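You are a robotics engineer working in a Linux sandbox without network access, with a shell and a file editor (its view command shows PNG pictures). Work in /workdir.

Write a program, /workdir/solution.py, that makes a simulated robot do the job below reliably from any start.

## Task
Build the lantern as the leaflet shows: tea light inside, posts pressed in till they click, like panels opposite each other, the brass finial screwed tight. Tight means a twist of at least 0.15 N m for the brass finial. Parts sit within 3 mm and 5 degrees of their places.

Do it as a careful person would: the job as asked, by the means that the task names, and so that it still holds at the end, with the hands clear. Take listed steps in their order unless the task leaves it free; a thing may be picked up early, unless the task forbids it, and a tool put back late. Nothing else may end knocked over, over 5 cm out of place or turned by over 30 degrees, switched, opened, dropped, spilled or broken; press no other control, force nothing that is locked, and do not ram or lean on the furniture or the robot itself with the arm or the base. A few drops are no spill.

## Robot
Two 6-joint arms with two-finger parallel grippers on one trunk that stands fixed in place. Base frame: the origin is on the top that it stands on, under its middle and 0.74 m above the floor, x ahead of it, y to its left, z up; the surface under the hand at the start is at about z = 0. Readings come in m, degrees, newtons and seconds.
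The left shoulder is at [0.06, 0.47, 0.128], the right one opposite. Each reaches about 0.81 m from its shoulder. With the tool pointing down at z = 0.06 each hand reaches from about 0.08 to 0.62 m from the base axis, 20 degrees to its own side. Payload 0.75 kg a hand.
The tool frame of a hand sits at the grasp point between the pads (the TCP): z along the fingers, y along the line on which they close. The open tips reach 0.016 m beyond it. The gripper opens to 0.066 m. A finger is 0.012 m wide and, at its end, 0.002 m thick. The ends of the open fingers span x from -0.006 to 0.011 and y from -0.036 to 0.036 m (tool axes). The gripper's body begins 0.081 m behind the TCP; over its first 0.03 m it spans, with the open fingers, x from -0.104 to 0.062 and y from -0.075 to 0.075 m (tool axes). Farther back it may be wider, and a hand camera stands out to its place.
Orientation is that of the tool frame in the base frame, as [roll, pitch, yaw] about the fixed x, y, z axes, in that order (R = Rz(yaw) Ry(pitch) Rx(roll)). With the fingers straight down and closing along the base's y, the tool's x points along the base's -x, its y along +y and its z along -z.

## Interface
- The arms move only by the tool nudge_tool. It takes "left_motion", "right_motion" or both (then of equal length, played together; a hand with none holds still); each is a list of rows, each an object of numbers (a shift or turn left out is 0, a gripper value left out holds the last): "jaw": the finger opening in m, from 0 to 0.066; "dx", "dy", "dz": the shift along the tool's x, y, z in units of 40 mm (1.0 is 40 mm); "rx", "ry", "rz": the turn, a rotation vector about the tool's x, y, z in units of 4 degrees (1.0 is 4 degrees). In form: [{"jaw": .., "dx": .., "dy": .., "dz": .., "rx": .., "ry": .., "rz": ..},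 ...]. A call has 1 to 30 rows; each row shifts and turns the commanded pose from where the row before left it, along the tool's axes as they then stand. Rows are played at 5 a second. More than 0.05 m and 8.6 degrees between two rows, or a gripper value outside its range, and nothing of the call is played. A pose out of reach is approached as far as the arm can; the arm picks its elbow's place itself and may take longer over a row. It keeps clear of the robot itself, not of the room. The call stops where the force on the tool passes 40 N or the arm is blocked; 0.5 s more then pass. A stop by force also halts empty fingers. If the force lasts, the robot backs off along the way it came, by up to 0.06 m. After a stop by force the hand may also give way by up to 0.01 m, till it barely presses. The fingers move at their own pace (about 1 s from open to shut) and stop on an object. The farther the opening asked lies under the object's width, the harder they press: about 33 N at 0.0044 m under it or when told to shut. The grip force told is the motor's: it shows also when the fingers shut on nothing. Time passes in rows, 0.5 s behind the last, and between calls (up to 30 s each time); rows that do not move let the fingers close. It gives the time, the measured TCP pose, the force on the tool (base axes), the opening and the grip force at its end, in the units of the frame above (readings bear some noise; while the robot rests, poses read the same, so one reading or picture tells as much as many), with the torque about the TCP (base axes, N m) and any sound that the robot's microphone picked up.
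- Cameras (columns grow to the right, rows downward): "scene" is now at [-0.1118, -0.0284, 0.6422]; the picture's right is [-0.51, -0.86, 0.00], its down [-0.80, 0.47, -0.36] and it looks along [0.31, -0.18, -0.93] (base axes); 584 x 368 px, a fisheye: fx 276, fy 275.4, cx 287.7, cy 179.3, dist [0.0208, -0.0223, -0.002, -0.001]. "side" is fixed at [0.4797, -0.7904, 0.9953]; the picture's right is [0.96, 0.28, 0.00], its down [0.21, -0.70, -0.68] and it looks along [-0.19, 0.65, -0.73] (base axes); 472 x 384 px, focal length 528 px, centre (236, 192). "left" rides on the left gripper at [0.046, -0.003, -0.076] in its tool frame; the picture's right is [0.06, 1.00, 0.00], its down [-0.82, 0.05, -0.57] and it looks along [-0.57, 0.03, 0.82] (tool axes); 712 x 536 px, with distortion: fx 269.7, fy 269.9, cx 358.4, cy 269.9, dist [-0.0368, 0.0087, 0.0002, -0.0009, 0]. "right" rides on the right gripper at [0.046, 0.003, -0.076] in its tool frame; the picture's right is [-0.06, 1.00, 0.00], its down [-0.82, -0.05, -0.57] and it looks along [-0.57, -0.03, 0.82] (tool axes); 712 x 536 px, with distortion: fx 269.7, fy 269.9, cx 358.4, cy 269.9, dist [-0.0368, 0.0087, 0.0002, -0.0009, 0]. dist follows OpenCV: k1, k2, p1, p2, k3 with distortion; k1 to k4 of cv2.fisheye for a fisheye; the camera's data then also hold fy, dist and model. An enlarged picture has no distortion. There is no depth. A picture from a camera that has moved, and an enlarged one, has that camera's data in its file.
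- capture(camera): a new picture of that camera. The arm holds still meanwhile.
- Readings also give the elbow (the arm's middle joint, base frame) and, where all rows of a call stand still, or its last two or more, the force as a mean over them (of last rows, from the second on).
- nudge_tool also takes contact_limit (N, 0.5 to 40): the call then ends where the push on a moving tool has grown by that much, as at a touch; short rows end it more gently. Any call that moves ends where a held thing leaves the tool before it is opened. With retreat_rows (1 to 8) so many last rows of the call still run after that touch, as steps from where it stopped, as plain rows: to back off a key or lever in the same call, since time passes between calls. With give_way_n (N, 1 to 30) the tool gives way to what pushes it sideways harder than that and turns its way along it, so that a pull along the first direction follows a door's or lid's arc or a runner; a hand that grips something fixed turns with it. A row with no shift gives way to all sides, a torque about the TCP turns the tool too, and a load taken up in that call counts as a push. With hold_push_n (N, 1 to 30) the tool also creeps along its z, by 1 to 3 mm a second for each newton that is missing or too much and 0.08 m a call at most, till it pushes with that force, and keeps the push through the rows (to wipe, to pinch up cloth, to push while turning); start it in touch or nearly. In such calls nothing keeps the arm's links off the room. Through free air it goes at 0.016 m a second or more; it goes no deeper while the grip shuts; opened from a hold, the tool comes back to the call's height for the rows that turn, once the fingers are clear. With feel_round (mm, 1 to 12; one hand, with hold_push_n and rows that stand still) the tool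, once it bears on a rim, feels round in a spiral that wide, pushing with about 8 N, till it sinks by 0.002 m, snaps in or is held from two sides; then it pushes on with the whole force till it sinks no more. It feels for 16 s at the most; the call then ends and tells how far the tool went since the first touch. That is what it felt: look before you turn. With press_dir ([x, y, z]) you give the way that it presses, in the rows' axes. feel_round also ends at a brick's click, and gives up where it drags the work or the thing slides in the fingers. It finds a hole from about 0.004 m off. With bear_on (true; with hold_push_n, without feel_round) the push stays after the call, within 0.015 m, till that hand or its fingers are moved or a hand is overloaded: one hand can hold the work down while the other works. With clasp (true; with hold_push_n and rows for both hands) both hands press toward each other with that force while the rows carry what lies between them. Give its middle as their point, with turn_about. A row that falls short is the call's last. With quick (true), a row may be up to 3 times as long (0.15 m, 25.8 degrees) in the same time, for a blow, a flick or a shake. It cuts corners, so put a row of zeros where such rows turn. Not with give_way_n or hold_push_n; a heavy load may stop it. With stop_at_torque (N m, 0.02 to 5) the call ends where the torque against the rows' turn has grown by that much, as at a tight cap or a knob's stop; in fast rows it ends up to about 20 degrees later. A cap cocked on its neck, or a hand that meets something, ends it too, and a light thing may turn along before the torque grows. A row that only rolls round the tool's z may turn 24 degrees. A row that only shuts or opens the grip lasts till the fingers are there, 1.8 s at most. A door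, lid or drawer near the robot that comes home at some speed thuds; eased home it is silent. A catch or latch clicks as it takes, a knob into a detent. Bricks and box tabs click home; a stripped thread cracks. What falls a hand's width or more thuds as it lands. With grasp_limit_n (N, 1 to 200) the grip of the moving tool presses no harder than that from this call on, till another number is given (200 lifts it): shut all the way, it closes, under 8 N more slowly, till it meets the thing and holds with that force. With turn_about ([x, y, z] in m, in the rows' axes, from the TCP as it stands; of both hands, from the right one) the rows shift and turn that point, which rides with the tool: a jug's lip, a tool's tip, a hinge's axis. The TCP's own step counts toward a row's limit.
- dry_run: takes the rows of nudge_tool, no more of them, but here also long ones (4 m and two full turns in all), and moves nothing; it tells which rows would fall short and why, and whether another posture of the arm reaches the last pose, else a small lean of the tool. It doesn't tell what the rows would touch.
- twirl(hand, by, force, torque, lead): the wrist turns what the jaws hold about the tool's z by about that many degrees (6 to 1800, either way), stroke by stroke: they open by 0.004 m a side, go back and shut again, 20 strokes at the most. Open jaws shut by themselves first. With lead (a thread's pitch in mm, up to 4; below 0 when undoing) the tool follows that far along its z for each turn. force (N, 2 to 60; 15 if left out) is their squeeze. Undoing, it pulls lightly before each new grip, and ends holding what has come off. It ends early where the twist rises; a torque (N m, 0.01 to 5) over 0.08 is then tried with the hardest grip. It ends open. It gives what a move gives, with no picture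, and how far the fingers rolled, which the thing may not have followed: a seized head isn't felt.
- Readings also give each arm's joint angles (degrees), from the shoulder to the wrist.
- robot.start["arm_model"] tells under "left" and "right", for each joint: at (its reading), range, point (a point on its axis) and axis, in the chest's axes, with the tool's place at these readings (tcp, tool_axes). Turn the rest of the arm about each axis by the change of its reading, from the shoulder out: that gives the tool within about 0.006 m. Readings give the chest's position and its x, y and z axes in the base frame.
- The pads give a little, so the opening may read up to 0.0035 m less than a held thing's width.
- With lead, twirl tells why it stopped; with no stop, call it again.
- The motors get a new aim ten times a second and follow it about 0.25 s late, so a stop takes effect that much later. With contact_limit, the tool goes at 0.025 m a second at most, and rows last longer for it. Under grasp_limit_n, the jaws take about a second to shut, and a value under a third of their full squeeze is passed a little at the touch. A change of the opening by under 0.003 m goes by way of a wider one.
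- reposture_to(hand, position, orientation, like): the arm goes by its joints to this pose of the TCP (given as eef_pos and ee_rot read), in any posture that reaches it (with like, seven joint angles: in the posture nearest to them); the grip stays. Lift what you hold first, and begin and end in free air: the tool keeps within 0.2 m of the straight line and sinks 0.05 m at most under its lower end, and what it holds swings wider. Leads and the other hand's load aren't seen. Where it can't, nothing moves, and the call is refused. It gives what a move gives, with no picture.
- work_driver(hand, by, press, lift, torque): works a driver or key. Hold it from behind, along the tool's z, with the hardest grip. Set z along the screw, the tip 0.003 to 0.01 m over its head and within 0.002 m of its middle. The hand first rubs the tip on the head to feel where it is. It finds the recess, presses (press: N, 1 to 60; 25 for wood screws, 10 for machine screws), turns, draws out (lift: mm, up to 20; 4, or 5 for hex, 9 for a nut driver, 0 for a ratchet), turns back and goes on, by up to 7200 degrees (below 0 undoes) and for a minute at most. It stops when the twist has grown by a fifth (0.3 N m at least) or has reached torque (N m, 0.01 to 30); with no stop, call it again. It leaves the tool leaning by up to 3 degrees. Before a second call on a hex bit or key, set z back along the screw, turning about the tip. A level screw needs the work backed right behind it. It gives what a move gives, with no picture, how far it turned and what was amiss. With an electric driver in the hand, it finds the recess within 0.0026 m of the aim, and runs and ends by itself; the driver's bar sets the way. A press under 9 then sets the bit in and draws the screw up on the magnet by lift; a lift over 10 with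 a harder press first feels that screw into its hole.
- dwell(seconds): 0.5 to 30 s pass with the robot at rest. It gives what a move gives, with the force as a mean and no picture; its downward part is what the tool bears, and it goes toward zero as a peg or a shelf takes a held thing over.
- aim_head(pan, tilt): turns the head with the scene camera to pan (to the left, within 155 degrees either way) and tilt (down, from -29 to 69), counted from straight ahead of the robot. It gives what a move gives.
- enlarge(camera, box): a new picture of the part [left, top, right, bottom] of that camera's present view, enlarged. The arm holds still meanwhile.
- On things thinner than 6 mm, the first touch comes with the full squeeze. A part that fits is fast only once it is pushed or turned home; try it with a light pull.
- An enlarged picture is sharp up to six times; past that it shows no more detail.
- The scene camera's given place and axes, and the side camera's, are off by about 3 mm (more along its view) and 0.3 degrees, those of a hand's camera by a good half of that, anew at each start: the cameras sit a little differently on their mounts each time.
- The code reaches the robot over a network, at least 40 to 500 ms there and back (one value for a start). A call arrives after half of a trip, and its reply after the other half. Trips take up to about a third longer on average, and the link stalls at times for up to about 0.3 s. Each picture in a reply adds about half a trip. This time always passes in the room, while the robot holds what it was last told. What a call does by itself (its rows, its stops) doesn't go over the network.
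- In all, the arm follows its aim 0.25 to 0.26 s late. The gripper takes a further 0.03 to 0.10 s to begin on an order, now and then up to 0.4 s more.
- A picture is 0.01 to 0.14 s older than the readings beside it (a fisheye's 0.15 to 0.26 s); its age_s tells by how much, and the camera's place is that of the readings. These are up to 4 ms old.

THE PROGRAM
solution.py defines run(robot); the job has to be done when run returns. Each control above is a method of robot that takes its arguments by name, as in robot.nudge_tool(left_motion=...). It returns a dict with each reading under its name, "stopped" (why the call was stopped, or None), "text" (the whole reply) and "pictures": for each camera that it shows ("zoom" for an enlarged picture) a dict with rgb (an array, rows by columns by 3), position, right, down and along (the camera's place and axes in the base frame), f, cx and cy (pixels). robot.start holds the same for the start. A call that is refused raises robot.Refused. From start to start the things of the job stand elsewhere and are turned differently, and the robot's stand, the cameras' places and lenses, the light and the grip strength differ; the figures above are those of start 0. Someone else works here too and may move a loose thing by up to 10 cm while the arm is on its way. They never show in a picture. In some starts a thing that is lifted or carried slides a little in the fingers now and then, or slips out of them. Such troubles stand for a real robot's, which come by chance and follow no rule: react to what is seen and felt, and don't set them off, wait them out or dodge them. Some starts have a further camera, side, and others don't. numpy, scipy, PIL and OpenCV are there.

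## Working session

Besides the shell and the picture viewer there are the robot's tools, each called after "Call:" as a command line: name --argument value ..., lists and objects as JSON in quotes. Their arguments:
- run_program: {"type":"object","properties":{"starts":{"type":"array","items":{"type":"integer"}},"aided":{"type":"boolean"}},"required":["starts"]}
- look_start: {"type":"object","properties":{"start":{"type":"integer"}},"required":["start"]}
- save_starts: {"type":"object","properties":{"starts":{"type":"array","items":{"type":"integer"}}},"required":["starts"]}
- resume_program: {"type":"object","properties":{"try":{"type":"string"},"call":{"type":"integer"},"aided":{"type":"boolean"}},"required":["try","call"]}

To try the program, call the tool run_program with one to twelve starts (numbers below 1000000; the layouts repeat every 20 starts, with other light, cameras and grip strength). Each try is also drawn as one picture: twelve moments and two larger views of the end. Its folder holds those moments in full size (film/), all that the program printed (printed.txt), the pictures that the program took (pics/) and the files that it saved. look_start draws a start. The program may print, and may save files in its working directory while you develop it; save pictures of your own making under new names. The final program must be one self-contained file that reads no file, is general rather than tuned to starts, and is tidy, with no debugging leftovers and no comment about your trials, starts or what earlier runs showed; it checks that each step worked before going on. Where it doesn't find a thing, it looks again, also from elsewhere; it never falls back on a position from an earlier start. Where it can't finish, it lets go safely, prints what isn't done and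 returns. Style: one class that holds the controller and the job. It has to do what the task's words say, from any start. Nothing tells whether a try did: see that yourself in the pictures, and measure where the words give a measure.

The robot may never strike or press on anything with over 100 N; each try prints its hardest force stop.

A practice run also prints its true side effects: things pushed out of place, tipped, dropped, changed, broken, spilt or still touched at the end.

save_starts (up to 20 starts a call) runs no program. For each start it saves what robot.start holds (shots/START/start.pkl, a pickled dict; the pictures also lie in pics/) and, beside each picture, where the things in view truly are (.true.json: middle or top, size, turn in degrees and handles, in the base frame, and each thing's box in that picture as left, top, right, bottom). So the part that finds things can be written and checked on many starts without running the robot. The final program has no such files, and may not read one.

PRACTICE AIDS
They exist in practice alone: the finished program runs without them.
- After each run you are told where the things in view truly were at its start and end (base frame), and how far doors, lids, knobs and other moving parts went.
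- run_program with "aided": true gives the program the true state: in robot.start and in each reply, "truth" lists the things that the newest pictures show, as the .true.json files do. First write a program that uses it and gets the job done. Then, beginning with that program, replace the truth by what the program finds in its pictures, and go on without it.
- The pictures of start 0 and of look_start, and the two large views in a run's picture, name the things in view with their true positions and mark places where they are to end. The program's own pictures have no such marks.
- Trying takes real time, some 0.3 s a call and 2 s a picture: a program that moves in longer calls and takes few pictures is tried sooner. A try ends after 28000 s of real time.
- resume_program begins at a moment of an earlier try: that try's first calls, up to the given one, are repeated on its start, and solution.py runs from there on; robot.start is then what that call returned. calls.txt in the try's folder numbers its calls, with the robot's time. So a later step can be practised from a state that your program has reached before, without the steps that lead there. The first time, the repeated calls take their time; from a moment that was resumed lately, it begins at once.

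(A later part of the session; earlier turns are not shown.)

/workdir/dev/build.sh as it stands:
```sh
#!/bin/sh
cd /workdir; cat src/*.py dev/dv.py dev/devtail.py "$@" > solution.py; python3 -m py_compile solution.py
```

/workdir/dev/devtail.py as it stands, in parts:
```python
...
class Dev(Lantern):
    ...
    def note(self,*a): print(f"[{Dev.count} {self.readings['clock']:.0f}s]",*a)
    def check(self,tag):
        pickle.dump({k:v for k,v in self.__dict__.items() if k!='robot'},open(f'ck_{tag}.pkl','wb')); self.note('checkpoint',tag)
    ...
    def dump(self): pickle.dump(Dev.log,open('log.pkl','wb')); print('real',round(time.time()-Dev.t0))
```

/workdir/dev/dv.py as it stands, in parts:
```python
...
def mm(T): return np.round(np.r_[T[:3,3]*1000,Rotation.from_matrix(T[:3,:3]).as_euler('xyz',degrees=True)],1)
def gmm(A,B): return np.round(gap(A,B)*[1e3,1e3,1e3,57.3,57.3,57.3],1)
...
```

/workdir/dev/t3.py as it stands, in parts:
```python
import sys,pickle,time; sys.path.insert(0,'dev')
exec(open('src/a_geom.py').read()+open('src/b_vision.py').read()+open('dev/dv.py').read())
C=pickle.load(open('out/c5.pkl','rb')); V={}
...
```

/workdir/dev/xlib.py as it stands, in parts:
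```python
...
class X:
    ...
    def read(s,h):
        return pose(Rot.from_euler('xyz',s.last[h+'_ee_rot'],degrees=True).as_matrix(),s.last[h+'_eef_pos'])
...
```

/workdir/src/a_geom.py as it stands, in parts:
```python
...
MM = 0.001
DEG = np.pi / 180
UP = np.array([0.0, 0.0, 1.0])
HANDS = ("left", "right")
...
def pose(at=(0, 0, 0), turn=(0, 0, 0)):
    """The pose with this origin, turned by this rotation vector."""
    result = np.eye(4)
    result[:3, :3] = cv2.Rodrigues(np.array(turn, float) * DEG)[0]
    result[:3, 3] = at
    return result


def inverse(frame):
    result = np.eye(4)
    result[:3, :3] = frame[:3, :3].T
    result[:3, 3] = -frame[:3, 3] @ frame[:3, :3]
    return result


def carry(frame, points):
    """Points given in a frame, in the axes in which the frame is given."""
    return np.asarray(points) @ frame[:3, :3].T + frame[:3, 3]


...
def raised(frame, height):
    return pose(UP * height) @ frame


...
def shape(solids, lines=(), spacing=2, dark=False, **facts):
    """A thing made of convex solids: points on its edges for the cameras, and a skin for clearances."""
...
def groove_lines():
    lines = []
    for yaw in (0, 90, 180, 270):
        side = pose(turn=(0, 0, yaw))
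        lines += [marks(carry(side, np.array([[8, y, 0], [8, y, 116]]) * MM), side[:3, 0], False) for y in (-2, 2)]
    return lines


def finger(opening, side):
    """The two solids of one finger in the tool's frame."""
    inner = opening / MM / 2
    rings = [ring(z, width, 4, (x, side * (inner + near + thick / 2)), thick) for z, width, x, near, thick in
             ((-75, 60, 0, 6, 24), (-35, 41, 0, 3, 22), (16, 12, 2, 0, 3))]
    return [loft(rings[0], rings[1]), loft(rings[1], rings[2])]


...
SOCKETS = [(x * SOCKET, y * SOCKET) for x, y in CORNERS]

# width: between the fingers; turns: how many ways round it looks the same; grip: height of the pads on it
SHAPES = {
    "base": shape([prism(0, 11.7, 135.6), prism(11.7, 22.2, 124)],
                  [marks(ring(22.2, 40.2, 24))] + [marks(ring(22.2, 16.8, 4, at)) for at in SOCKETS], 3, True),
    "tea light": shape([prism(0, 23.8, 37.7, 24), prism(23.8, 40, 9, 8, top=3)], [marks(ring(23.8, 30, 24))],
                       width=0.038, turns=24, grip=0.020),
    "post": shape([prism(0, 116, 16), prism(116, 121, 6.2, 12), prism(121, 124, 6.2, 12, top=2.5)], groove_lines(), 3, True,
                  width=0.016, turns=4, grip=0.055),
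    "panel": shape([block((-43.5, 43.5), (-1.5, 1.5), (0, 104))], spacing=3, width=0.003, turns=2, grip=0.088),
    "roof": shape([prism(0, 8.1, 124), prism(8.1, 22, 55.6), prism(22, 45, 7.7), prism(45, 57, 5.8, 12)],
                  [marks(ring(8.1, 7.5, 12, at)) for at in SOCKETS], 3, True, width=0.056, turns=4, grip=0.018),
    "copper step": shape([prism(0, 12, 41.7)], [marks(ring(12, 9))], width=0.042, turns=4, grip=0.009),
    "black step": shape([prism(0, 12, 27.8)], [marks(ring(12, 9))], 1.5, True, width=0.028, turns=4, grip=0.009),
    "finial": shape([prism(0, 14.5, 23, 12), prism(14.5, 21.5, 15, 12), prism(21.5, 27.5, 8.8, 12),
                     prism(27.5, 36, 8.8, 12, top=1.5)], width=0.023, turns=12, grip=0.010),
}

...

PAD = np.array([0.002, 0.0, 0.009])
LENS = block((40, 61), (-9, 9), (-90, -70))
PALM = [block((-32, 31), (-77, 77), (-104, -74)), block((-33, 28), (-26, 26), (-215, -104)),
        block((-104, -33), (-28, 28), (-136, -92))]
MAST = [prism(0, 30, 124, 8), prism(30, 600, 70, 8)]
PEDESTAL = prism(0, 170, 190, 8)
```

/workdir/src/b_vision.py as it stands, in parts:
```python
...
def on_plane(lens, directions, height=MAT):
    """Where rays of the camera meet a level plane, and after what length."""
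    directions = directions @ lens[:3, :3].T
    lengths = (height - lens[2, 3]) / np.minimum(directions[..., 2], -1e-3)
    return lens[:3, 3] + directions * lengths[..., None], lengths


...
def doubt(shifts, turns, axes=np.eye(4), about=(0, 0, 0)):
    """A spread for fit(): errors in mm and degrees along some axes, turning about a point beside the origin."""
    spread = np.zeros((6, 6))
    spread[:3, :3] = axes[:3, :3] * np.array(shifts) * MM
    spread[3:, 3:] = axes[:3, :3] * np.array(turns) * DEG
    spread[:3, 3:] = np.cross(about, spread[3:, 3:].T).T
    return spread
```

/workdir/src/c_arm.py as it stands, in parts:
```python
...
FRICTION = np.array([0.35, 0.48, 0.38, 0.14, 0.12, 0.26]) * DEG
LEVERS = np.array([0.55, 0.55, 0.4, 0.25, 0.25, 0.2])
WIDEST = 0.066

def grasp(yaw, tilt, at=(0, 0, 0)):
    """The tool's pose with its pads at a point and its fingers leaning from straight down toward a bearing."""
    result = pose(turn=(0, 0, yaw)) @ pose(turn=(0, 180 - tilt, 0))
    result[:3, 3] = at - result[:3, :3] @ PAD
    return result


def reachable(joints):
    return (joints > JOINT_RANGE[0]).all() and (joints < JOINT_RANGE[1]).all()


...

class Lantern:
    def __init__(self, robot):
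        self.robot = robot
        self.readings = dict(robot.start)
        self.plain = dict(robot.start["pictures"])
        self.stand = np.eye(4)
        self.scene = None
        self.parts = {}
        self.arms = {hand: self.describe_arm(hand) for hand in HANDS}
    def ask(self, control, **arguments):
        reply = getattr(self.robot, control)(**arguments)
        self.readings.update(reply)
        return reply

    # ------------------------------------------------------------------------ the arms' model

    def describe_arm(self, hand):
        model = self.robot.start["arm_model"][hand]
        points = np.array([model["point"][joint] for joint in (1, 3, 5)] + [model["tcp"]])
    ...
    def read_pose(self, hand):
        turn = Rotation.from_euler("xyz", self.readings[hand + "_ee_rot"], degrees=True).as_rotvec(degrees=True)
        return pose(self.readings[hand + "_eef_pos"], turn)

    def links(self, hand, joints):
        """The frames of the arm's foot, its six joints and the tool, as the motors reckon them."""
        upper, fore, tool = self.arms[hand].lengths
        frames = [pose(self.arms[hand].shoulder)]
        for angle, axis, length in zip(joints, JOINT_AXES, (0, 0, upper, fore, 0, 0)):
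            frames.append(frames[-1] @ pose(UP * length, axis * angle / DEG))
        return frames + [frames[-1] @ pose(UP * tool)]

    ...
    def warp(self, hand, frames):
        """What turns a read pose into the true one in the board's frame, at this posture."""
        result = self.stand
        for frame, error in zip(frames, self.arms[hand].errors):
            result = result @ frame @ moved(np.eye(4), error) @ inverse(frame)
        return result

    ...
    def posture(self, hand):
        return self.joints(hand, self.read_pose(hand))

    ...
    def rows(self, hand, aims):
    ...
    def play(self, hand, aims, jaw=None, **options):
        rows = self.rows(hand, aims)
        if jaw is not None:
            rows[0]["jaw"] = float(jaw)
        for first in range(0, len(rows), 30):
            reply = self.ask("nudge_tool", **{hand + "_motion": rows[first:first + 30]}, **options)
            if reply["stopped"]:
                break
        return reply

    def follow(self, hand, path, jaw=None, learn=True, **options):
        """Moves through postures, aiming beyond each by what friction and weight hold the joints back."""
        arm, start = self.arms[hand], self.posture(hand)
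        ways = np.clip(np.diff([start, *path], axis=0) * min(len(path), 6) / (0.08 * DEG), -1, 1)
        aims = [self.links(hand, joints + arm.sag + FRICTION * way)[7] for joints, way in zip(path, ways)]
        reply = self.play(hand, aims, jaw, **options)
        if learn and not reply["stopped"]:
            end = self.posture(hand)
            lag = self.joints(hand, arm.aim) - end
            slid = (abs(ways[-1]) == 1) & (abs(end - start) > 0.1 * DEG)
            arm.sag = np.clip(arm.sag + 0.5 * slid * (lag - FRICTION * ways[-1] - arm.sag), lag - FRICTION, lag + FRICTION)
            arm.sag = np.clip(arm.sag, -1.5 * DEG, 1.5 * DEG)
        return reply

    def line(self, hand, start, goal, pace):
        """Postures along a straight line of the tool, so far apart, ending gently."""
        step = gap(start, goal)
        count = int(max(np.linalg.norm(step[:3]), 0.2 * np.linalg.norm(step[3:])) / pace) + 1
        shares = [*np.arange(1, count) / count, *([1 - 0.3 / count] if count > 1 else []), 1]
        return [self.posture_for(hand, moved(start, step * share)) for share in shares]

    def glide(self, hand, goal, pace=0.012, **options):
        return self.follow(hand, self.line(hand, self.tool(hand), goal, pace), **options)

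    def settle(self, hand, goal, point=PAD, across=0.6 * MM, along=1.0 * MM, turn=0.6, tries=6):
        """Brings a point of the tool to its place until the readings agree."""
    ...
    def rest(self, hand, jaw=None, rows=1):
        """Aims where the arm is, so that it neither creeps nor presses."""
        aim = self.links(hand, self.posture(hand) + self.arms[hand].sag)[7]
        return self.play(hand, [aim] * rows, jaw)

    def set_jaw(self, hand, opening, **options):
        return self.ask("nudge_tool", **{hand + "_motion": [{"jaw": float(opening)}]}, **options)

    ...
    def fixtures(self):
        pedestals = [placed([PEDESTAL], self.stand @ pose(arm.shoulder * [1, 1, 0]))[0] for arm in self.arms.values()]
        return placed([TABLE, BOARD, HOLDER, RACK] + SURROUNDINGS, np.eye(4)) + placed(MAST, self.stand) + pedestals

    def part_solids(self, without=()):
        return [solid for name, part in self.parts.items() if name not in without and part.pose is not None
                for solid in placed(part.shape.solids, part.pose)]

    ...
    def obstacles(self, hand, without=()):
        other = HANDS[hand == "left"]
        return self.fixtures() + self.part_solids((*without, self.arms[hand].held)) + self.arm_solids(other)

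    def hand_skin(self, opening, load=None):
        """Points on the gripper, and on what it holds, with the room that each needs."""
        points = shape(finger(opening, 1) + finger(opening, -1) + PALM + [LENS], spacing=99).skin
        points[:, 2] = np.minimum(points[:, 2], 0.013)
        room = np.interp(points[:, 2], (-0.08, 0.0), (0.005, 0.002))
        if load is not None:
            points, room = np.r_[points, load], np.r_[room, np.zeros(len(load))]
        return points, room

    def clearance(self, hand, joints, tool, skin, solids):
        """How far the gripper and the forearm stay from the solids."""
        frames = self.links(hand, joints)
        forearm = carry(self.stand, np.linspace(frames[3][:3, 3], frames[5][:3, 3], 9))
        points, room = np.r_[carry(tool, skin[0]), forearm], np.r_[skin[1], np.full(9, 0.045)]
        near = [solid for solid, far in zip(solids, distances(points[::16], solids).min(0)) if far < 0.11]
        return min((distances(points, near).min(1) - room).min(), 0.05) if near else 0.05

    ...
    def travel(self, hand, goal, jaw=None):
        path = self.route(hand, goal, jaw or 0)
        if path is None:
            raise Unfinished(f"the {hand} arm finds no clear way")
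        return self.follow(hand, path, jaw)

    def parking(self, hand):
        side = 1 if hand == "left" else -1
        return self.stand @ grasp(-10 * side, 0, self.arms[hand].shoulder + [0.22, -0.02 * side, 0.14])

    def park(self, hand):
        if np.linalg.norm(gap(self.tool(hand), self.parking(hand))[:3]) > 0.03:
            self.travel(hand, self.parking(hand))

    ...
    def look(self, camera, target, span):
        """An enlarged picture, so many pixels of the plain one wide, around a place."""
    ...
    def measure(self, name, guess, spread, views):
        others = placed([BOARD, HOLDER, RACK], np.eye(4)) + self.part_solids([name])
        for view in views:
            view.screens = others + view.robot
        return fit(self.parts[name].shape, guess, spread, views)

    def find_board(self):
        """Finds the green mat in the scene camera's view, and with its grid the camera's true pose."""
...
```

View /workdir/runs/009_start1/fit_031_post3.png

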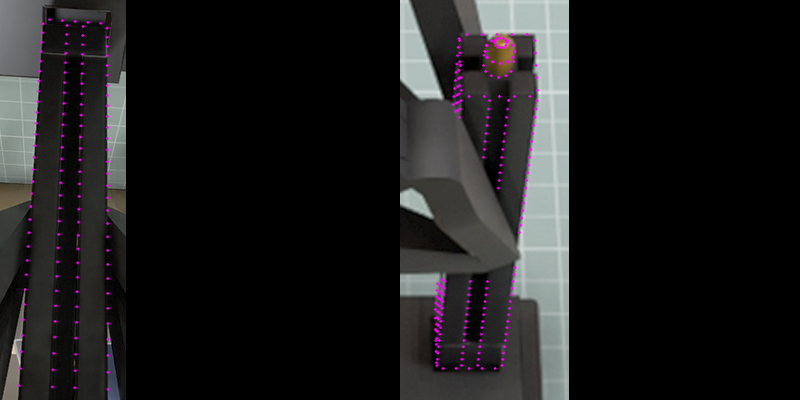

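```bash
cd /workdir; python3 - <<'E'
s=open('src/c_arm.py').read()
s=s.replace('''        self.readings.update(reply)
        return reply
''','''        self.readings.update(reply)
        if "commanded pose is now the measured one" in reply["text"]:
            for hand in HANDS:
                if hand + "_motion" in arguments or hand == arguments.get("hand"):
                    self.arms[hand].aim = self.read_pose(hand)
        return reply
''')
s=s.replace("class Lantern:","""class Mishap(Exception):
    \"\"\"A step went wrong, and is worth another try.\"\"\"


class Lantern:""")
s=s.replace('''            if reply["stopped"]:
                break
''','''            if reply["stopped"]:
                break
''')
s=s.replace("arm.sag + FRICTION * way","arm.sag + 0.7 * FRICTION * way").replace("0.5 * slid * (lag - FRICTION * ways[-1] - arm.sag)","0.3 * slid * (lag - 0.7 * FRICTION * ways[-1] - arm.sag)")
s=s.replace('''        points = shape(finger(opening, 1) + finger(opening, -1) + PALM + [LENS], spacing=99).skin
        points[:, 2] = np.minimum(points[:, 2], 0.013)
''','''        blade = FINGER_SKIN + [0, opening / 2, 0]
        points = np.r_[blade, blade * [1, -1, 1], PALM_SKIN]
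''')
open('src/c_arm.py','w').write(s)
s=open('src/a_geom.py').read()
s=s.replace("PAD = np.array([0.002, 0.0, 0.009])","PAD = np.array([0.001, 0.0, 0.009])")
s=s.replace("MAST = [","FINGER_SKIN = np.minimum(shape(finger(0, 1)).skin, [1, 1, 0.014])\nPALM_SKIN = shape(PALM + [LENS]).skin\nMAST = [")
s=s.replace("[[8, y, 0], [8, y, 116]]","[[8, y, 10], [8, y, 116]]")
s=s.replace("grip: height of the pads on it","grip: height of the fingertips on it")
s=s.replace("grip=0.020","grip=0.012").replace("grip=0.055","grip=0.046").replace("grip=0.088","grip=0.082").replace("grip=0.018","grip=0.010").replace("grip=0.009","grip=0.002").replace("grip=0.010),\n}","grip=0.003),\n}")
open('src/a_geom.py','w').write(s)
E
cat > src/d_plan.py <<'E'

    # ------------------------------------------------------------------------ planning grips

    def opening_for(self, name):
        return min(self.parts[name].shape.width + 0.02, WIDEST)

    def grip_on(self, name, yaw, tilt):
        """The tool's pose in a part's frame, with the lowest corner of the fingertips at the part's grip height."""
        tips = 0.007 * abs(np.cos(tilt * DEG)) + max(0.007 * np.sin(tilt * DEG), -0.005 * np.sin(tilt * DEG))
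        return grasp(yaw, tilt, UP * (self.parts[name].shape.grip + tips))

    def strain(self, hand, tool, lift, skin, solids):
        """How awkward it is to have the tool here, to draw it back and to raise it: None if it can't be done."""
        if not reachable(self.joints(hand, inverse(self.stand) @ tool) * [1, 1, 1.3, 0.9, 1, 0.95]):
            return None
        poses = [tool] + [tool @ pose(UP * -back) for back in (0.008, 0.028, BACK)]
        poses += [raised(tool, height) for height in np.linspace(0, lift, int(lift / 0.03) + 2)[1:]]
        error = inverse(self.warp(hand, self.links(hand, self.joints(hand, inverse(self.stand) @ tool))[:7]))
        postures = np.array([self.joints(hand, error @ each) for each in poses])
        if not all(reachable(joints) for joints in postures):
            return None
        room = []
        for joints, each in zip(postures, poses):
            room.append(self.clearance(hand, joints, each, skin, solids))
            if room[-1] < 0:
                return None
        _, _, elbow, roll, pitch, twist = postures.T / DEG
        return (2 * max(0, 1 - min(room[1:]) / 0.008) + (max(0, 45 - elbow.min()) / 25) ** 2 + (abs(roll).max() / 70) ** 2
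                + (max(0, 35 - pitch.min()) / 15) ** 2 + (abs(twist).max() / 170) ** 4)

    def best_turn(self, hand, name, frame, grip, lift, solids):
        """Of the ways round that a part looks the same, the easiest to hold with this grip: strain and pose."""
        skin, turns = self.hand_skin(self.opening_for(name)), self.parts[name].shape.turns
        frames = [frame @ pose(turn=(0, 0, yaw)) for yaw in np.arange(turns) * 360 / turns]
        rated = [(self.strain(hand, each @ grip, lift, skin, solids), each) for each in frames]
        return min([pair for pair in rated if pair[0] is not None], key=lambda pair: pair[0], default=None)

    def plan(self, name, start, goal, rise, tilts, around=None):
        """The hand and grip that suit both taking a part at one pose and setting it down at another."""
        best = None
        for hand in HANDS:
            solids = self.fixtures() + self.part_solids([name])
            for rank, tilt in enumerate(tilts):
                if best and 0.25 * rank > best.strain:
                    break
                grip = self.grip_on(name, 0, tilt)
                take = self.best_turn(hand, name, start, grip, self.lift_for(name), around or solids)
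                put = take and self.best_turn(hand, name, goal, grip, rise + HOVER, solids)
                if put and (not best or take[0] + put[0] + 0.25 * rank < best.strain):
                    best = SimpleNamespace(hand=hand, grip=grip, start=take[1], goal=goal, strain=take[0] + put[0] + 0.25 * rank)
        return best

    def lift_for(self, name):
        return 0.032 if name.startswith(("post", "panel")) else 0.02
E
cat > src/e_job.py <<'E'

    # ------------------------------------------------------------------------ taking and setting down

    def holding(self, hand):
        width = self.parts[self.arms[hand].held].shape.width
        return max(width - 0.004, 0.0006) < self.readings[hand + "_width"] < width + 0.004

    def take(self, name, plan):
        hand, part, arm = plan.hand, self.parts[name], self.arms[plan.hand]
        self.park(HANDS[hand == "left"])
        self.travel(hand, plan.start @ plan.grip @ pose(UP * -BACK), self.opening_for(name))
        view = self.look(hand, carry(plan.start, part.shape.corners.mean(0)), 420)
        spread = doubt((1, 1, 0.3), (1, 1, 1.5)) if name.startswith(("post", "panel")) else doubt((3, 3, 0.5), (1, 1, 5))
        seen = self.measure(name, plan.start, spread, [view])
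        part.pose = seen.pose
        tool = part.pose @ plan.grip
        self.glide(hand, tool @ pose(UP * -0.006))
        self.settle(hand, tool, across=1.2 * MM, along=1.2 * MM, turn=0.8, tries=4)
        self.set_jaw(hand, 0)
        arm.held, part.hold = name, inverse(self.tool(hand)) @ part.pose
        if not self.holding(hand):
            raise Mishap(f"the fingers missed the {name}")
        self.glide(hand, raised(self.tool(hand), self.lift_for(name)), 0.006)

    def inspect_load(self, hand, target):
        """Measures how the held part sits in the fingers."""
        name = self.arms[hand].held
        part, tool = self.parts[name], self.tool(hand)
        guess = tool @ part.hold
        middle = carry(guess, part.shape.corners.mean(0))
        size = np.ptp(part.shape.corners, axis=0).max()
        views = [self.look(hand, (middle + target[:3, 3]) / 2, 420), self.look("scene", middle, 60 + 300 * size)]
        tool = self.tool(hand)
        guess = tool @ part.hold
        seen = self.measure(name, guess, doubt((2, 1, 2), (1.5, 3, 1.5), tool, carry(tool, PAD) - guess[:3, 3]), views)
        part.hold = inverse(tool) @ seen.pose
        return views

    def press(self, hand, force, **options):
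        down = self.arms[hand].aim[:3, :3].T @ -UP
        return self.ask("nudge_tool", **{hand + "_motion": [{"dz": 0.0}] * 3}, hold_push_n=force, press_dir=down.tolist(), **options)

    def let_go(self, hand):
        name = self.arms[hand].held
        self.parts[name].pose = self.tool(hand) @ self.parts[name].hold
        self.rest(hand)
        self.set_jaw(hand, self.opening_for(name))
        self.arms[hand].held = None
        self.glide(hand, self.tool(hand) @ pose(UP * -BACK), 0.008)

    def insert(self, name, hand, goal, rise, force):
        part = self.parts[name]
        goal = self.best_turn(hand, name, goal, inverse(part.hold), rise + HOVER, self.obstacles(hand))[1]
        self.travel(hand, raised(goal, rise + HOVER) @ inverse(part.hold))
        self.inspect_load(hand, raised(goal, rise))
        self.settle(hand, raised(goal, rise + 0.004) @ inverse(part.hold), part.hold[:3, 3], 0.9 * MM, 2.5 * MM)
        self.note('aimed', gmm(goal, self.tool(hand) @ part.hold))
        for _ in range(4):
            reply = self.press(hand, force, feel_round=3)
            self.note('felt', gmm(goal, self.tool(hand) @ part.hold), reply.get('heard'))
            if (self.tool(hand) @ part.hold - goal)[2, 3] < 0.002:
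                break
        self.inspect_load(hand, goal)
        if name == "finial":
            return
        self.let_go(hand)

    def install(self, name, goal, rise, tilts, force):
        plan = self.plan(name, self.parts[name].pose, goal, rise, tilts)
        self.note(name, plan.hand, mm(plan.start @ plan.grip), plan.strain)
        self.take(name, plan)
        self.insert(name, plan.hand, goal, rise, force)
        self.parts[name].pose = goal
        self.check(name.replace(' ', ''))
        return plan.hand
E
sed -i 's/^WIDEST = 0.066/WIDEST = 0.066\nBACK = 0.05\nHOVER = 0.012/' src/c_arm.py
cat > dev/e5.py <<'E'
def run(robot):
    x=Dev(robot)
    try: main(x)
    finally: x.dump()
NAMES={'battery tea light':'tea light','lantern roof':'roof','copper roof step':'copper step','black roof step':'black step','brass finial':'finial'}
def setup(x):
    for h in HANDS:
        q=x.posture(h); e=x.joints(h,x.parking(h)); x.follow(h,list(np.linspace(q,e,12)[1:]),jaw=0.066)
    x.find_board(); x.note('stand',mm(x.stand))
    tr={t['name']:t for t in x.robot.start['truth']+x.readings['truth']}; b=np.array(tr['lantern base']['centre'])*[1,1,0]
    for k,n in NAMES.items():
        t=tr[k]; x.parts[n]=SimpleNamespace(shape=SHAPES[n],pose=pose((np.array(t['centre'])-b)*[1,1,0]+UP*t['foot_top_z'][0],(0,0,t['yaw'])))
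    for i,(a,b) in enumerate([(5,225),(-50,225),(5,170),(-50,170)]): x.parts[f'post{i}']=SimpleNamespace(shape=SHAPES['post'],pose=pose(np.array([a,b,9])*MM))
    for i,a in enumerate([-57,47,-5,99]): x.parts[f'panel{i}']=SimpleNamespace(shape=SHAPES['panel'],pose=pose(np.array([a,-205,9])*MM,(0,0,90)))
    for h,s in zip(HANDS,(1,-1)):
        for yaw,tilt,at in((-90,0,(0.0,0.15,0.22)),(-20,-15,(0.08,0.17,0.21)),(-110,25,(0.03,0.12,0.19))):
            T=grasp(yaw*s,tilt,np.array(at)*[1,s,1]); x.travel(h,T); v=x.look(h,on_plane(x.tool(h)@x.arms[h].mount,np.array([0,-0.25,1]))[0],480)
        x.park(h)
    x.check('setup')
def steps(x):
    B=x.parts['base'].pose
    S=[('tea light',B@pose((0,0,0.012)),0.010,(15,30,0,45,-15),8)]
    S+=[(f'post{i}',B@pose((a*MM,b*MM,0.012)),0.010,(30,40,20,50),15) for i,(a,b) in enumerate(SOCKETS)]
    S+=[(f'panel{i}',B@pose((a*MM,b*MM,0.022),(0,0,90*(b==0))),0.114,(30,20,40,10,50,0,60,-15,-30,-45),6) for i,(a,b) in enumerate([(48,0),(-48,0),(0,48),(0,-48)])]
    R=B@pose((0,0,0.128))
    S+=[('roof',R,0.008,(15,30,0,45,-15),8),('copper step',R@pose((0,0,0.022)),0.035,(15,30,0,45,-15),6),('black step',R@pose((0,0,0.034)),0.023,(15,30,0,45,-15),6),('finial',R@pose((0,0,0.046)),0.011,(0,),6)]
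    return S
def main(x):
    setup(x)
    for s in steps(x): h=x.install(*s)
    r=x.ask('twirl',hand=h,by=1800,torque=0.2,lead=1.0); print(r['text'][-500:])
E
dev/build.sh dev/e5.py
```

```text
(no output)
```

Call:
run_program --starts '[1]' --aided true

```text
start 1: the program crashed; ended at 226 s after 63 calls; force stops 0; side effects: none; picture: runs/010_start1/film.png
truly, at the start (base frame, m): battery tea light middle [0.31, -0.112, 0.029], turned -65.0 degrees; copper tree panel middle [0.158, -0.2, 0.061], turned -90.0 degrees; gold sunburst panel middle [0.21, -0.2, 0.061], turned -90.0 degrees; copper tree panel middle [0.262, -0.2, 0.061], turned -90.0 degrees; gold sunburst panel middle [0.314, -0.2, 0.061], turned -90.0 degrees; lantern roof middle [0.347, 0.245, 0.038], turned -85.0 degrees; copper roof step middle [0.384, 0.053, 0.015], turned -44.0 degrees; black roof step middle [0.255, 0.137, 0.015], turned 15.0 degrees; grooved post middle [0.165, 0.175, 0.071], turned -90.0 degrees; grooved post middle [0.22, 0.175, 0.071], turned -90.0 degrees; grooved post middle [0.165, 0.23, 0.071], turned -90.0 degrees; grooved post middle [0.22, 0.23, 0.071], turned -90.0 degrees; brass finial middle [0.31, 0.11, 0.027], turned 3.0 degrees; lantern leaflet middle [0.53, 0.018, 0.133], turned -90.0 degrees; lantern base middle [0.215, 0.005, 0.02], turned -90.0 degrees; lantern project board middle [0.265, 0.005, 0.015], turned -90.0 degrees
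truly, at the end (base frame, m): battery tea light middle [0.218, 0.014, 0.041], turned 74.0 degrees; copper tree panel middle [0.158, -0.2, 0.061], turned -90.0 degrees; gold sunburst panel middle [0.21, -0.2, 0.061], turned -90.0 degrees; copper tree panel middle [0.262, -0.2, 0.061], turned -90.0 degrees; gold sunburst panel middle [0.314, -0.2, 0.061], turned -90.0 degrees; lantern roof middle [0.347, 0.245, 0.038], turned -85.0 degrees; copper roof step middle [0.384, 0.053, 0.015], turned -44.0 degrees; black roof step middle [0.255, 0.137, 0.015], turned 15.0 degrees; grooved post middle [0.165, 0.175, 0.071], turned -90.0 degrees; grooved post middle [0.22, 0.175, 0.071], turned -90.0 degrees; grooved post middle [0.165, 0.23, 0.071], turned -90.0 degrees; grooved post middle [0.279, -0.118, 0.029], turned -90.0 degrees; brass finial middle [0.31, 0.11, 0.027], turned 3.0 degrees; lantern project board middle [0.265, 0.005, 0.015], turned -90.0 degrees; lantern base middle [0.217, 0.014, 0.02], turned -89.0 degrees; blue t-shirt middle [0.359, -0.41, 0.038]
[5 8s] fit base [ 0.1  0.4  9.   0.   0.  -0. ] d [ 0.1  0.4 -0.   0.   0.  -0. ] 0.42 505
[5 8s] stand [-215.8   -3.9    0.     0.     0.     0.1]
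[19 52s] checkpoint setup
[19 52s] tea light right [  94.4 -115.8   38.5  180.    15.   115. ] 0.3755116868838234
[21 61s] fit tea light [  95.4 -116.9    8.9    0.     0.1  -64.7] d [ 0.4  0.1 -0.1  0.1  0.   0.3] 0.35 143
[29 78s] fit tea light [ 2.7  2.3 47.1  0.2  0.6 75. ] d [ 0.4  0.9 -1.  -1.2  1.   0.1] 0.31 130
[30 81s] aimed [ 0.1  0.5 14.3 -0.   0.1  0. ]
[31 99s] felt [ 0.2  2.5  0.5  0.8 -0.3  0.2] None
[33 99s] fit tea light [ 0.6  2.5 21.7 -0.8 -2.9 75.2] d [ 0.2 -0.4  0.4  1.8 -1.3 -0. ] 0.3 104
[36 106s] checkpoint tealight
[36 106s] post0 left [ 10.  225.   72.4 180.   40.   -0. ] 3.3828141483028267
[40 123s] fit post0 [   4.9  225.9    8.9   -0.     0.1 -179.6] d [-0.1  0.9 -0.1  0.  -0.1  0.4] 0.42 167
[48 141s] fit post0 [ 45.  -47.3  44.3  -0.6   0.1 -92.1] d [ 1.1  1.   0.3 -0.1  0.8 -1.4] 0.34 353
[54 149s] aimed [ 0.5 -0.1 13.9  0.2 -0.3 -0.1]
[55 167s] felt [ 2.5 -7.4  8.1 -2.3 -0.7  1.9] None
[56 184s] felt [ 2.6 -9.   6.7 -2.5 -0.8 -0.5] None
[57 201s] felt [ 2.3 -9.8  5.1 -2.6 -0.8 -1.2] None
[58 218s] felt [  2.  -10.8   3.6  -2.7  -0.7  -1. ] None
[60 218s] fit post0 [ 50.3 -49.7  24.4   1.1   7.1 -91.4] d [ 0.   8.9 -0.2  9.7 -0.5 -0.3] 0.31 348
[63 226s] checkpoint post0
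real 485
Traceback (most recent call last):
  File "solution.py", line 1004, in run
    try: main(x)
         ~~~~^^^
  File "solution.py", line 1031, in main
    for s in steps(x): h=x.install(*s)
                         ~~~~~~~~~^^^^
  File "solution.py", line 952, in install
    self.note(name, plan.hand, mm(plan.start @ plan.grip), plan.strain)
                    ^^^^^^^^^
AttributeError: 'NoneType' object has no attribute 'hand'
```

```bash
cd /workdir; grep -ho '{"name": "[a-z ]*\(shirt\|tray\)[^}]*}' shots/*/pics/*.true.json | cut -c1-170 | sort | uniq | awk 'NR%9==1' | head -8
cat > dev/e6.py <<'E'
def run(robot):
    x=Dev(robot); rng=np.random.default_rng(0); D=[]
    G={'left':grasp(-90,30,(0.27,0.13,0.19)),'right':grasp(30,10,(0.27,-0.15,0.2))}
    for h in HANDS: x.follow(h,list(np.linspace(x.posture(h),x.joints(h,G[h]),15)[1:]))
    Q={h:x.joints(h,G[h]) for h in HANDS}
    def go(seq,tag):
        q0={h:x.posture(h) for h in HANDS}; c0={h:x.joints(h,x.arms[h].aim) for h in HANDS}
        x.ask('nudge_tool',**{h+'_motion':x.rows(h,[x.links(h,q)[7] for q in seq[h]]) for h in HANDS})
        for h in HANDS: D.append((tag,h,q0[h],c0[h],np.array(seq[h]),x.posture(h),np.array(x.readings[h+'_joint angles'])))
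    for k in range(12): go({h:[Q[h]] for h in HANDS},'hold')
    for k in range(70): go({h:[x.posture(h)+np.clip(rng.uniform(-1,1,6)*1.0*DEG+0.2*(Q[h]-x.posture(h)),-1.3*DEG,1.3*DEG)] for h in HANDS},'step')
    for k in range(70):
        s={}
        for h in HANDS:
            q=x.posture(h); s[h]=[q+np.clip(rng.uniform(-1,1,6)*1.3*DEG+0.2*(Q[h]-q),-1.6*DEG,1.6*DEG),q]
        go(s,'pulse')
    for k in range(12):
        sg=(-1)**k*np.array([1,-1,1,-1,1,1])
        go({h:[Q[h]+sg*2*DEG]*2+[Q[h]+sg*a*DEG for a in(1.2,0.6,0.2,0)] for h in HANDS},'ramp')
        go({h:[Q[h]] for h in HANDS},'after')
    pickle.dump(D,open('D.pkl','wb'))
E
dev/build.sh dev/e6.py
```

```text
(no output)
```

Call:
run_program --starts '[1,7]'

```text
start 1: the program crashed; ended at 188 s after 155 calls; force stops 0; side effects: none; picture: runs/011_start1/film.png
truly, at the start (base frame, m): battery tea light middle [0.31, -0.112, 0.029], turned -65.0 degrees; copper tree panel middle [0.158, -0.2, 0.061], turned -90.0 degrees; gold sunburst panel middle [0.21, -0.2, 0.061], turned -90.0 degrees; copper tree panel middle [0.262, -0.2, 0.061], turned -90.0 degrees; gold sunburst panel middle [0.314, -0.2, 0.061], turned -90.0 degrees; lantern roof middle [0.347, 0.245, 0.038], turned -85.0 degrees; copper roof step middle [0.384, 0.053, 0.015], turned -44.0 degrees; black roof step middle [0.255, 0.137, 0.015], turned 15.0 degrees; grooved post middle [0.165, 0.175, 0.071], turned -90.0 degrees; grooved post middle [0.22, 0.175, 0.071], turned -90.0 degrees; grooved post middle [0.165, 0.23, 0.071], turned -90.0 degrees; grooved post middle [0.22, 0.23, 0.071], turned -90.0 degrees; brass finial middle [0.31, 0.11, 0.027], turned 3.0 degrees; lantern leaflet middle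 [0.53, 0.018, 0.133], turned -90.0 degrees; lantern base middle [0.215, 0.005, 0.02], turned -90.0 degrees; lantern project board middle [0.265, 0.005, 0.015], turned -90.0 degrees
truly, at the end (base frame, m): battery tea light middle [0.31, -0.112, 0.029], turned -65.0 degrees; copper tree panel middle [0.158, -0.2, 0.061], turned -90.0 degrees; gold sunburst panel middle [0.21, -0.2, 0.061], turned -90.0 degrees; copper tree panel middle [0.262, -0.2, 0.061], turned -90.0 degrees; gold sunburst panel middle [0.314, -0.2, 0.061], turned -90.0 degrees; lantern roof middle [0.347, 0.245, 0.038], turned -85.0 degrees; copper roof step middle [0.384, 0.053, 0.015], turned -44.0 degrees; black roof step middle [0.255, 0.137, 0.015], turned 15.0 degrees; grooved post middle [0.165, 0.175, 0.071], turned -90.0 degrees; grooved post middle [0.22, 0.175, 0.071], turned -90.0 degrees; grooved post middle [0.165, 0.23, 0.071], turned -90.0 degrees; grooved post middle [0.22, 0.23, 0.071], turned -90.0 degrees; brass finial middle [0.31, 0.11, 0.027], turned 3.0 degrees; lantern base middle [0.215, 0.005, 0.02], turned -90.0 degrees; lantern project board middle [0.265, 0.005, 0.015], turned -90.0 degrees; blue t-shirt middle [0.359, -0.41, 0.038]
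Traceback (most recent call last):
  File "solution.py", line 1020, in run
    go({h:[Q[h]+sg*2*DEG]*2+[Q[h]+sg*a*DEG for a in(1.2,0.6,0.2,0)] for h in HANDS},'ramp')
    ~~^^^^^^^^^^^^^^^^^^^^^^^^^^^^^^^^^^^^^^^^^^^^^^^^^^^^^^^^^^^^^^^^^^^^^^^^^^^^^^^^^^^^^
  File "solution.py", line 1009, in go
    x.ask('nudge_tool',**{h+'_motion':x.rows(h,[x.links(h,q)[7] for q in seq[h]]) for h in HANDS})
    ~~~~~^^^^^^^^^^^^^^^^^^^^^^^^^^^^^^^^^^^^^^^^^^^^^^^^^^^^^^^^^^^^^^^^^^^^^^^^^^^^^^^^^^^^^^^^^
  File "solution.py", line 986, in ask
    try: r=super().ask(control,**kw)
           ~~~~~~~~~~~^^^^^^^^^^^^^^
  File "solution.py", line 515, in ask
    reply = getattr(self.robot, control)(**arguments)
Refused: give rows for one hand, or as many for the one as for the other

start 7: the program ran to its end; ended at 174 s after 178 calls; force stops 0; side effects: none; picture: runs/011_start7/film.png
truly, at the start (base frame, m): battery tea light middle [0.336, 0.116, 0.029], turned -64.0 degrees; copper tree panel middle [0.258, -0.2, 0.061], turned -90.0 degrees; gold sunburst panel middle [0.31, -0.2, 0.061], turned -90.0 degrees; copper tree panel middle [0.362, -0.2, 0.061], turned -90.0 degrees; gold sunburst panel middle [0.414, -0.2, 0.061], turned -90.0 degrees; lantern roof middle [0.437, 0.227, 0.038], turned -87.0 degrees; copper roof step middle [0.2, -0.097, 0.012], turned -68.0 degrees; black roof step middle [0.235, 0.107, 0.015], turned 38.0 degrees; grooved post middle [0.265, 0.175, 0.071], turned -90.0 degrees; grooved post middle [0.32, 0.175, 0.071], turned -90.0 degrees; grooved post middle [0.265, 0.23, 0.071], turned -90.0 degrees; grooved post middle [0.32, 0.23, 0.071], turned -90.0 degrees; brass finial middle [0.177, -0.157, 0.009], turned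 98.0 degrees; lantern base middle [0.315, 0.005, 0.02], turned -90.0 degrees; lantern project board middle [0.365, 0.005, 0.015], turned -90.0 degrees; lantern leaflet middle [0.625, 0.005, 0.133], turned -90.0 degrees
truly, at the end (base frame, m): battery tea light middle [0.336, 0.116, 0.029], turned -64.0 degrees; copper tree panel middle [0.258, -0.2, 0.061], turned -90.0 degrees; gold sunburst panel middle [0.31, -0.2, 0.061], turned -90.0 degrees; copper tree panel middle [0.362, -0.2, 0.061], turned -90.0 degrees; gold sunburst panel middle [0.414, -0.2, 0.061], turned -90.0 degrees; lantern roof middle [0.437, 0.227, 0.038], turned -87.0 degrees; copper roof step middle [0.2, -0.097, 0.012], turned -68.0 degrees; black roof step middle [0.235, 0.107, 0.015], turned 38.0 degrees; grooved post middle [0.265, 0.175, 0.071], turned -90.0 degrees; grooved post middle [0.32, 0.175, 0.071], turned -90.0 degrees; grooved post middle [0.265, 0.23, 0.071], turned -90.0 degrees; grooved post middle [0.32, 0.23, 0.071], turned -90.0 degrees; brass finial middle [0.177, -0.157, 0.009], turned 98.0 degrees; lantern base middle [0.315, 0.005, 0.02], turned -90.0 degrees; lantern project board middle [0.365, 0.005, 0.015], turned -90.0 degrees; blue t-shirt middle [0.459, -0.409, 0.038]
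```

```bash
cd /workdir; cat > dev/k7.py <<'E'
import pickle,numpy as np,cv2
np.set_printoptions(precision=2,suppress=True,linewidth=220)
D=pickle.load(open('runs/011_start7/D.pkl','rb')); r=57.296
for h in('left','right'):
    H=np.array([d[5]-d[4][0] for d in D if d[0]=='hold' and d[1]==h])*r; print(h,'hold'); print(H[[0,1,2,3,5,8,11]])
    E=np.array([d[5]*r-d[6][[0,1,3,4,5,6]]*[-1 if h=='left' else 1,1,1,-1 if h=='left' else 1,1,-1 if h=='left' else 1] for d in D if d[1]==h]); print('ik-read',E.mean(0),E.std(0))
    for t in('ramp','after'):
        H=np.array([d[5]-d[4][-1] for d in D if d[0]==t and d[1]==h])*r; print(t,H[::2].mean(0),H[1::2].mean(0),np.r_[H[::2]-H[::2].mean(0),H[1::2]-H[1::2].mean(0)].std(0))
im=np.full((4*260,6*260,3),255,np.uint8)
for a,(tag,h) in enumerate([(t,h) for t in('step','pulse') for h in('left','right')]):
    for j in range(6):
        o=np.array([j*260+130,a*260+130])
        for k in(-1,-.5,0,.5,1):
            c=(0,0,0) if k==0 else (220,220,220); cv2.line(im,o+[int(k*80),-125],o+[int(k*80),125],c); cv2.line(im,o+[-125,int(k*80)],o+[125,int(k*80)],c)
        for d in D:
            if d[0]==tag and d[1]==h:
                u=(d[4][0]-d[2])[j]*r; v=(d[5]-d[2])[j]*r; p=(d[3]-d[2])[j]*r
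                cv2.circle(im,o+[int(u*80),int(-v*80)],2,(0,0,255) if p*u>0 else (255,0,0),-1)
cv2.imwrite('out/a.png',im)
E
python3 dev/k7.py; python3 - <<'E'
import json,glob
seen=set()
for f in glob.glob('/workdir/shots/*/pics/*.true.json'):
    T=json.load(open(f))['things']
    for t in T:
        if ('shirt' in t['name']) and t['name'] not in seen: seen.add(t['name']); print(t,[u['centre'] for u in T if 'base' in u['name']])
E
```

```text
left hold
[[-0.   -0.19  0.47 -0.13 -0.36  0.25]
 [-0.   -0.21  0.5  -0.13 -0.36  0.25]
 [-0.   -0.21  0.5  -0.13 -0.36  0.25]
 [-0.   -0.21  0.5  -0.13 -0.36  0.25]
 [ 0.01 -0.23  0.5  -0.13 -0.34  0.25]
 [ 0.01 -0.26  0.52 -0.13 -0.34  0.25]
 [ 0.01 -0.26  0.51 -0.12 -0.33  0.24]]
ik-read [ -0.01  11.21 -11.19  -0.04  -0.05  -0.02] [0.04 0.04 0.05 0.05 0.05 0.06]
ramp [ 0.53 -0.92  0.85 -0.23  0.26  0.29] [-0.29  0.06 -0.07  0.3  -0.11 -0.18] [0.1  0.19 0.16 0.15 0.15 0.24]
after [ 0.51 -0.89  0.8  -0.19  0.26  0.3 ] [-0.22  0.04 -0.02  0.21 -0.1  -0.04] [0.1  0.19 0.15 0.15 0.14 0.21]
right hold
[[ 0.02  0.23 -0.02 -0.09 -0.04  0.36]
 [ 0.02  0.23 -0.   -0.09 -0.06  0.36]
 [ 0.02  0.23 -0.   -0.09 -0.06  0.36]
 [ 0.02  0.22  0.   -0.07 -0.07  0.25]
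 [ 0.02  0.2   0.03 -0.08 -0.07  0.25]
 [ 0.03  0.17  0.06 -0.08 -0.08  0.26]
 [ 0.03  0.17  0.06 -0.08 -0.08  0.26]]
ik-read [  0.02  11.19 -11.18  -0.03  -0.04   0.08] [0.03 0.04 0.05 0.04 0.04 0.05]
ramp [ 0.32 -0.53  0.98 -0.25 -0.25  0.42] [-0.3   0.54  0.16  0.09 -0.46 -0.22] [0.13 0.14 0.17 0.11 0.14 0.21]
after [ 0.29 -0.5   0.91 -0.22 -0.25  0.4 ] [-0.3   0.51  0.18  0.09 -0.46 -0.22] [0.13 0.14 0.16 0.11 0.14 0.22]
{'name': 'blue t-shirt', 'centre': [0.459, -0.31, 0.038], 'corners': [[0.349, -0.33, 0.005], [0.437, -0.405, 0.006], [0.56, -0.265, 0.012], [0.463, -0.221, 0.028]], 'top_z': 0.117} [[0.315, 0.105, 0.02]]
{'name': 'red t-shirt', 'centre': [0.45, 0.429, 0.039], 'corners': [[0.356, 0.44, 0.008], [0.396, 0.339, 0.005], [0.559, 0.426, 0.007], [0.509, 0.517, 0.019]], 'top_z': 0.125, 'box': [186, 93, 228, 146]} [[0.315, 0.005, 0.02]]
```

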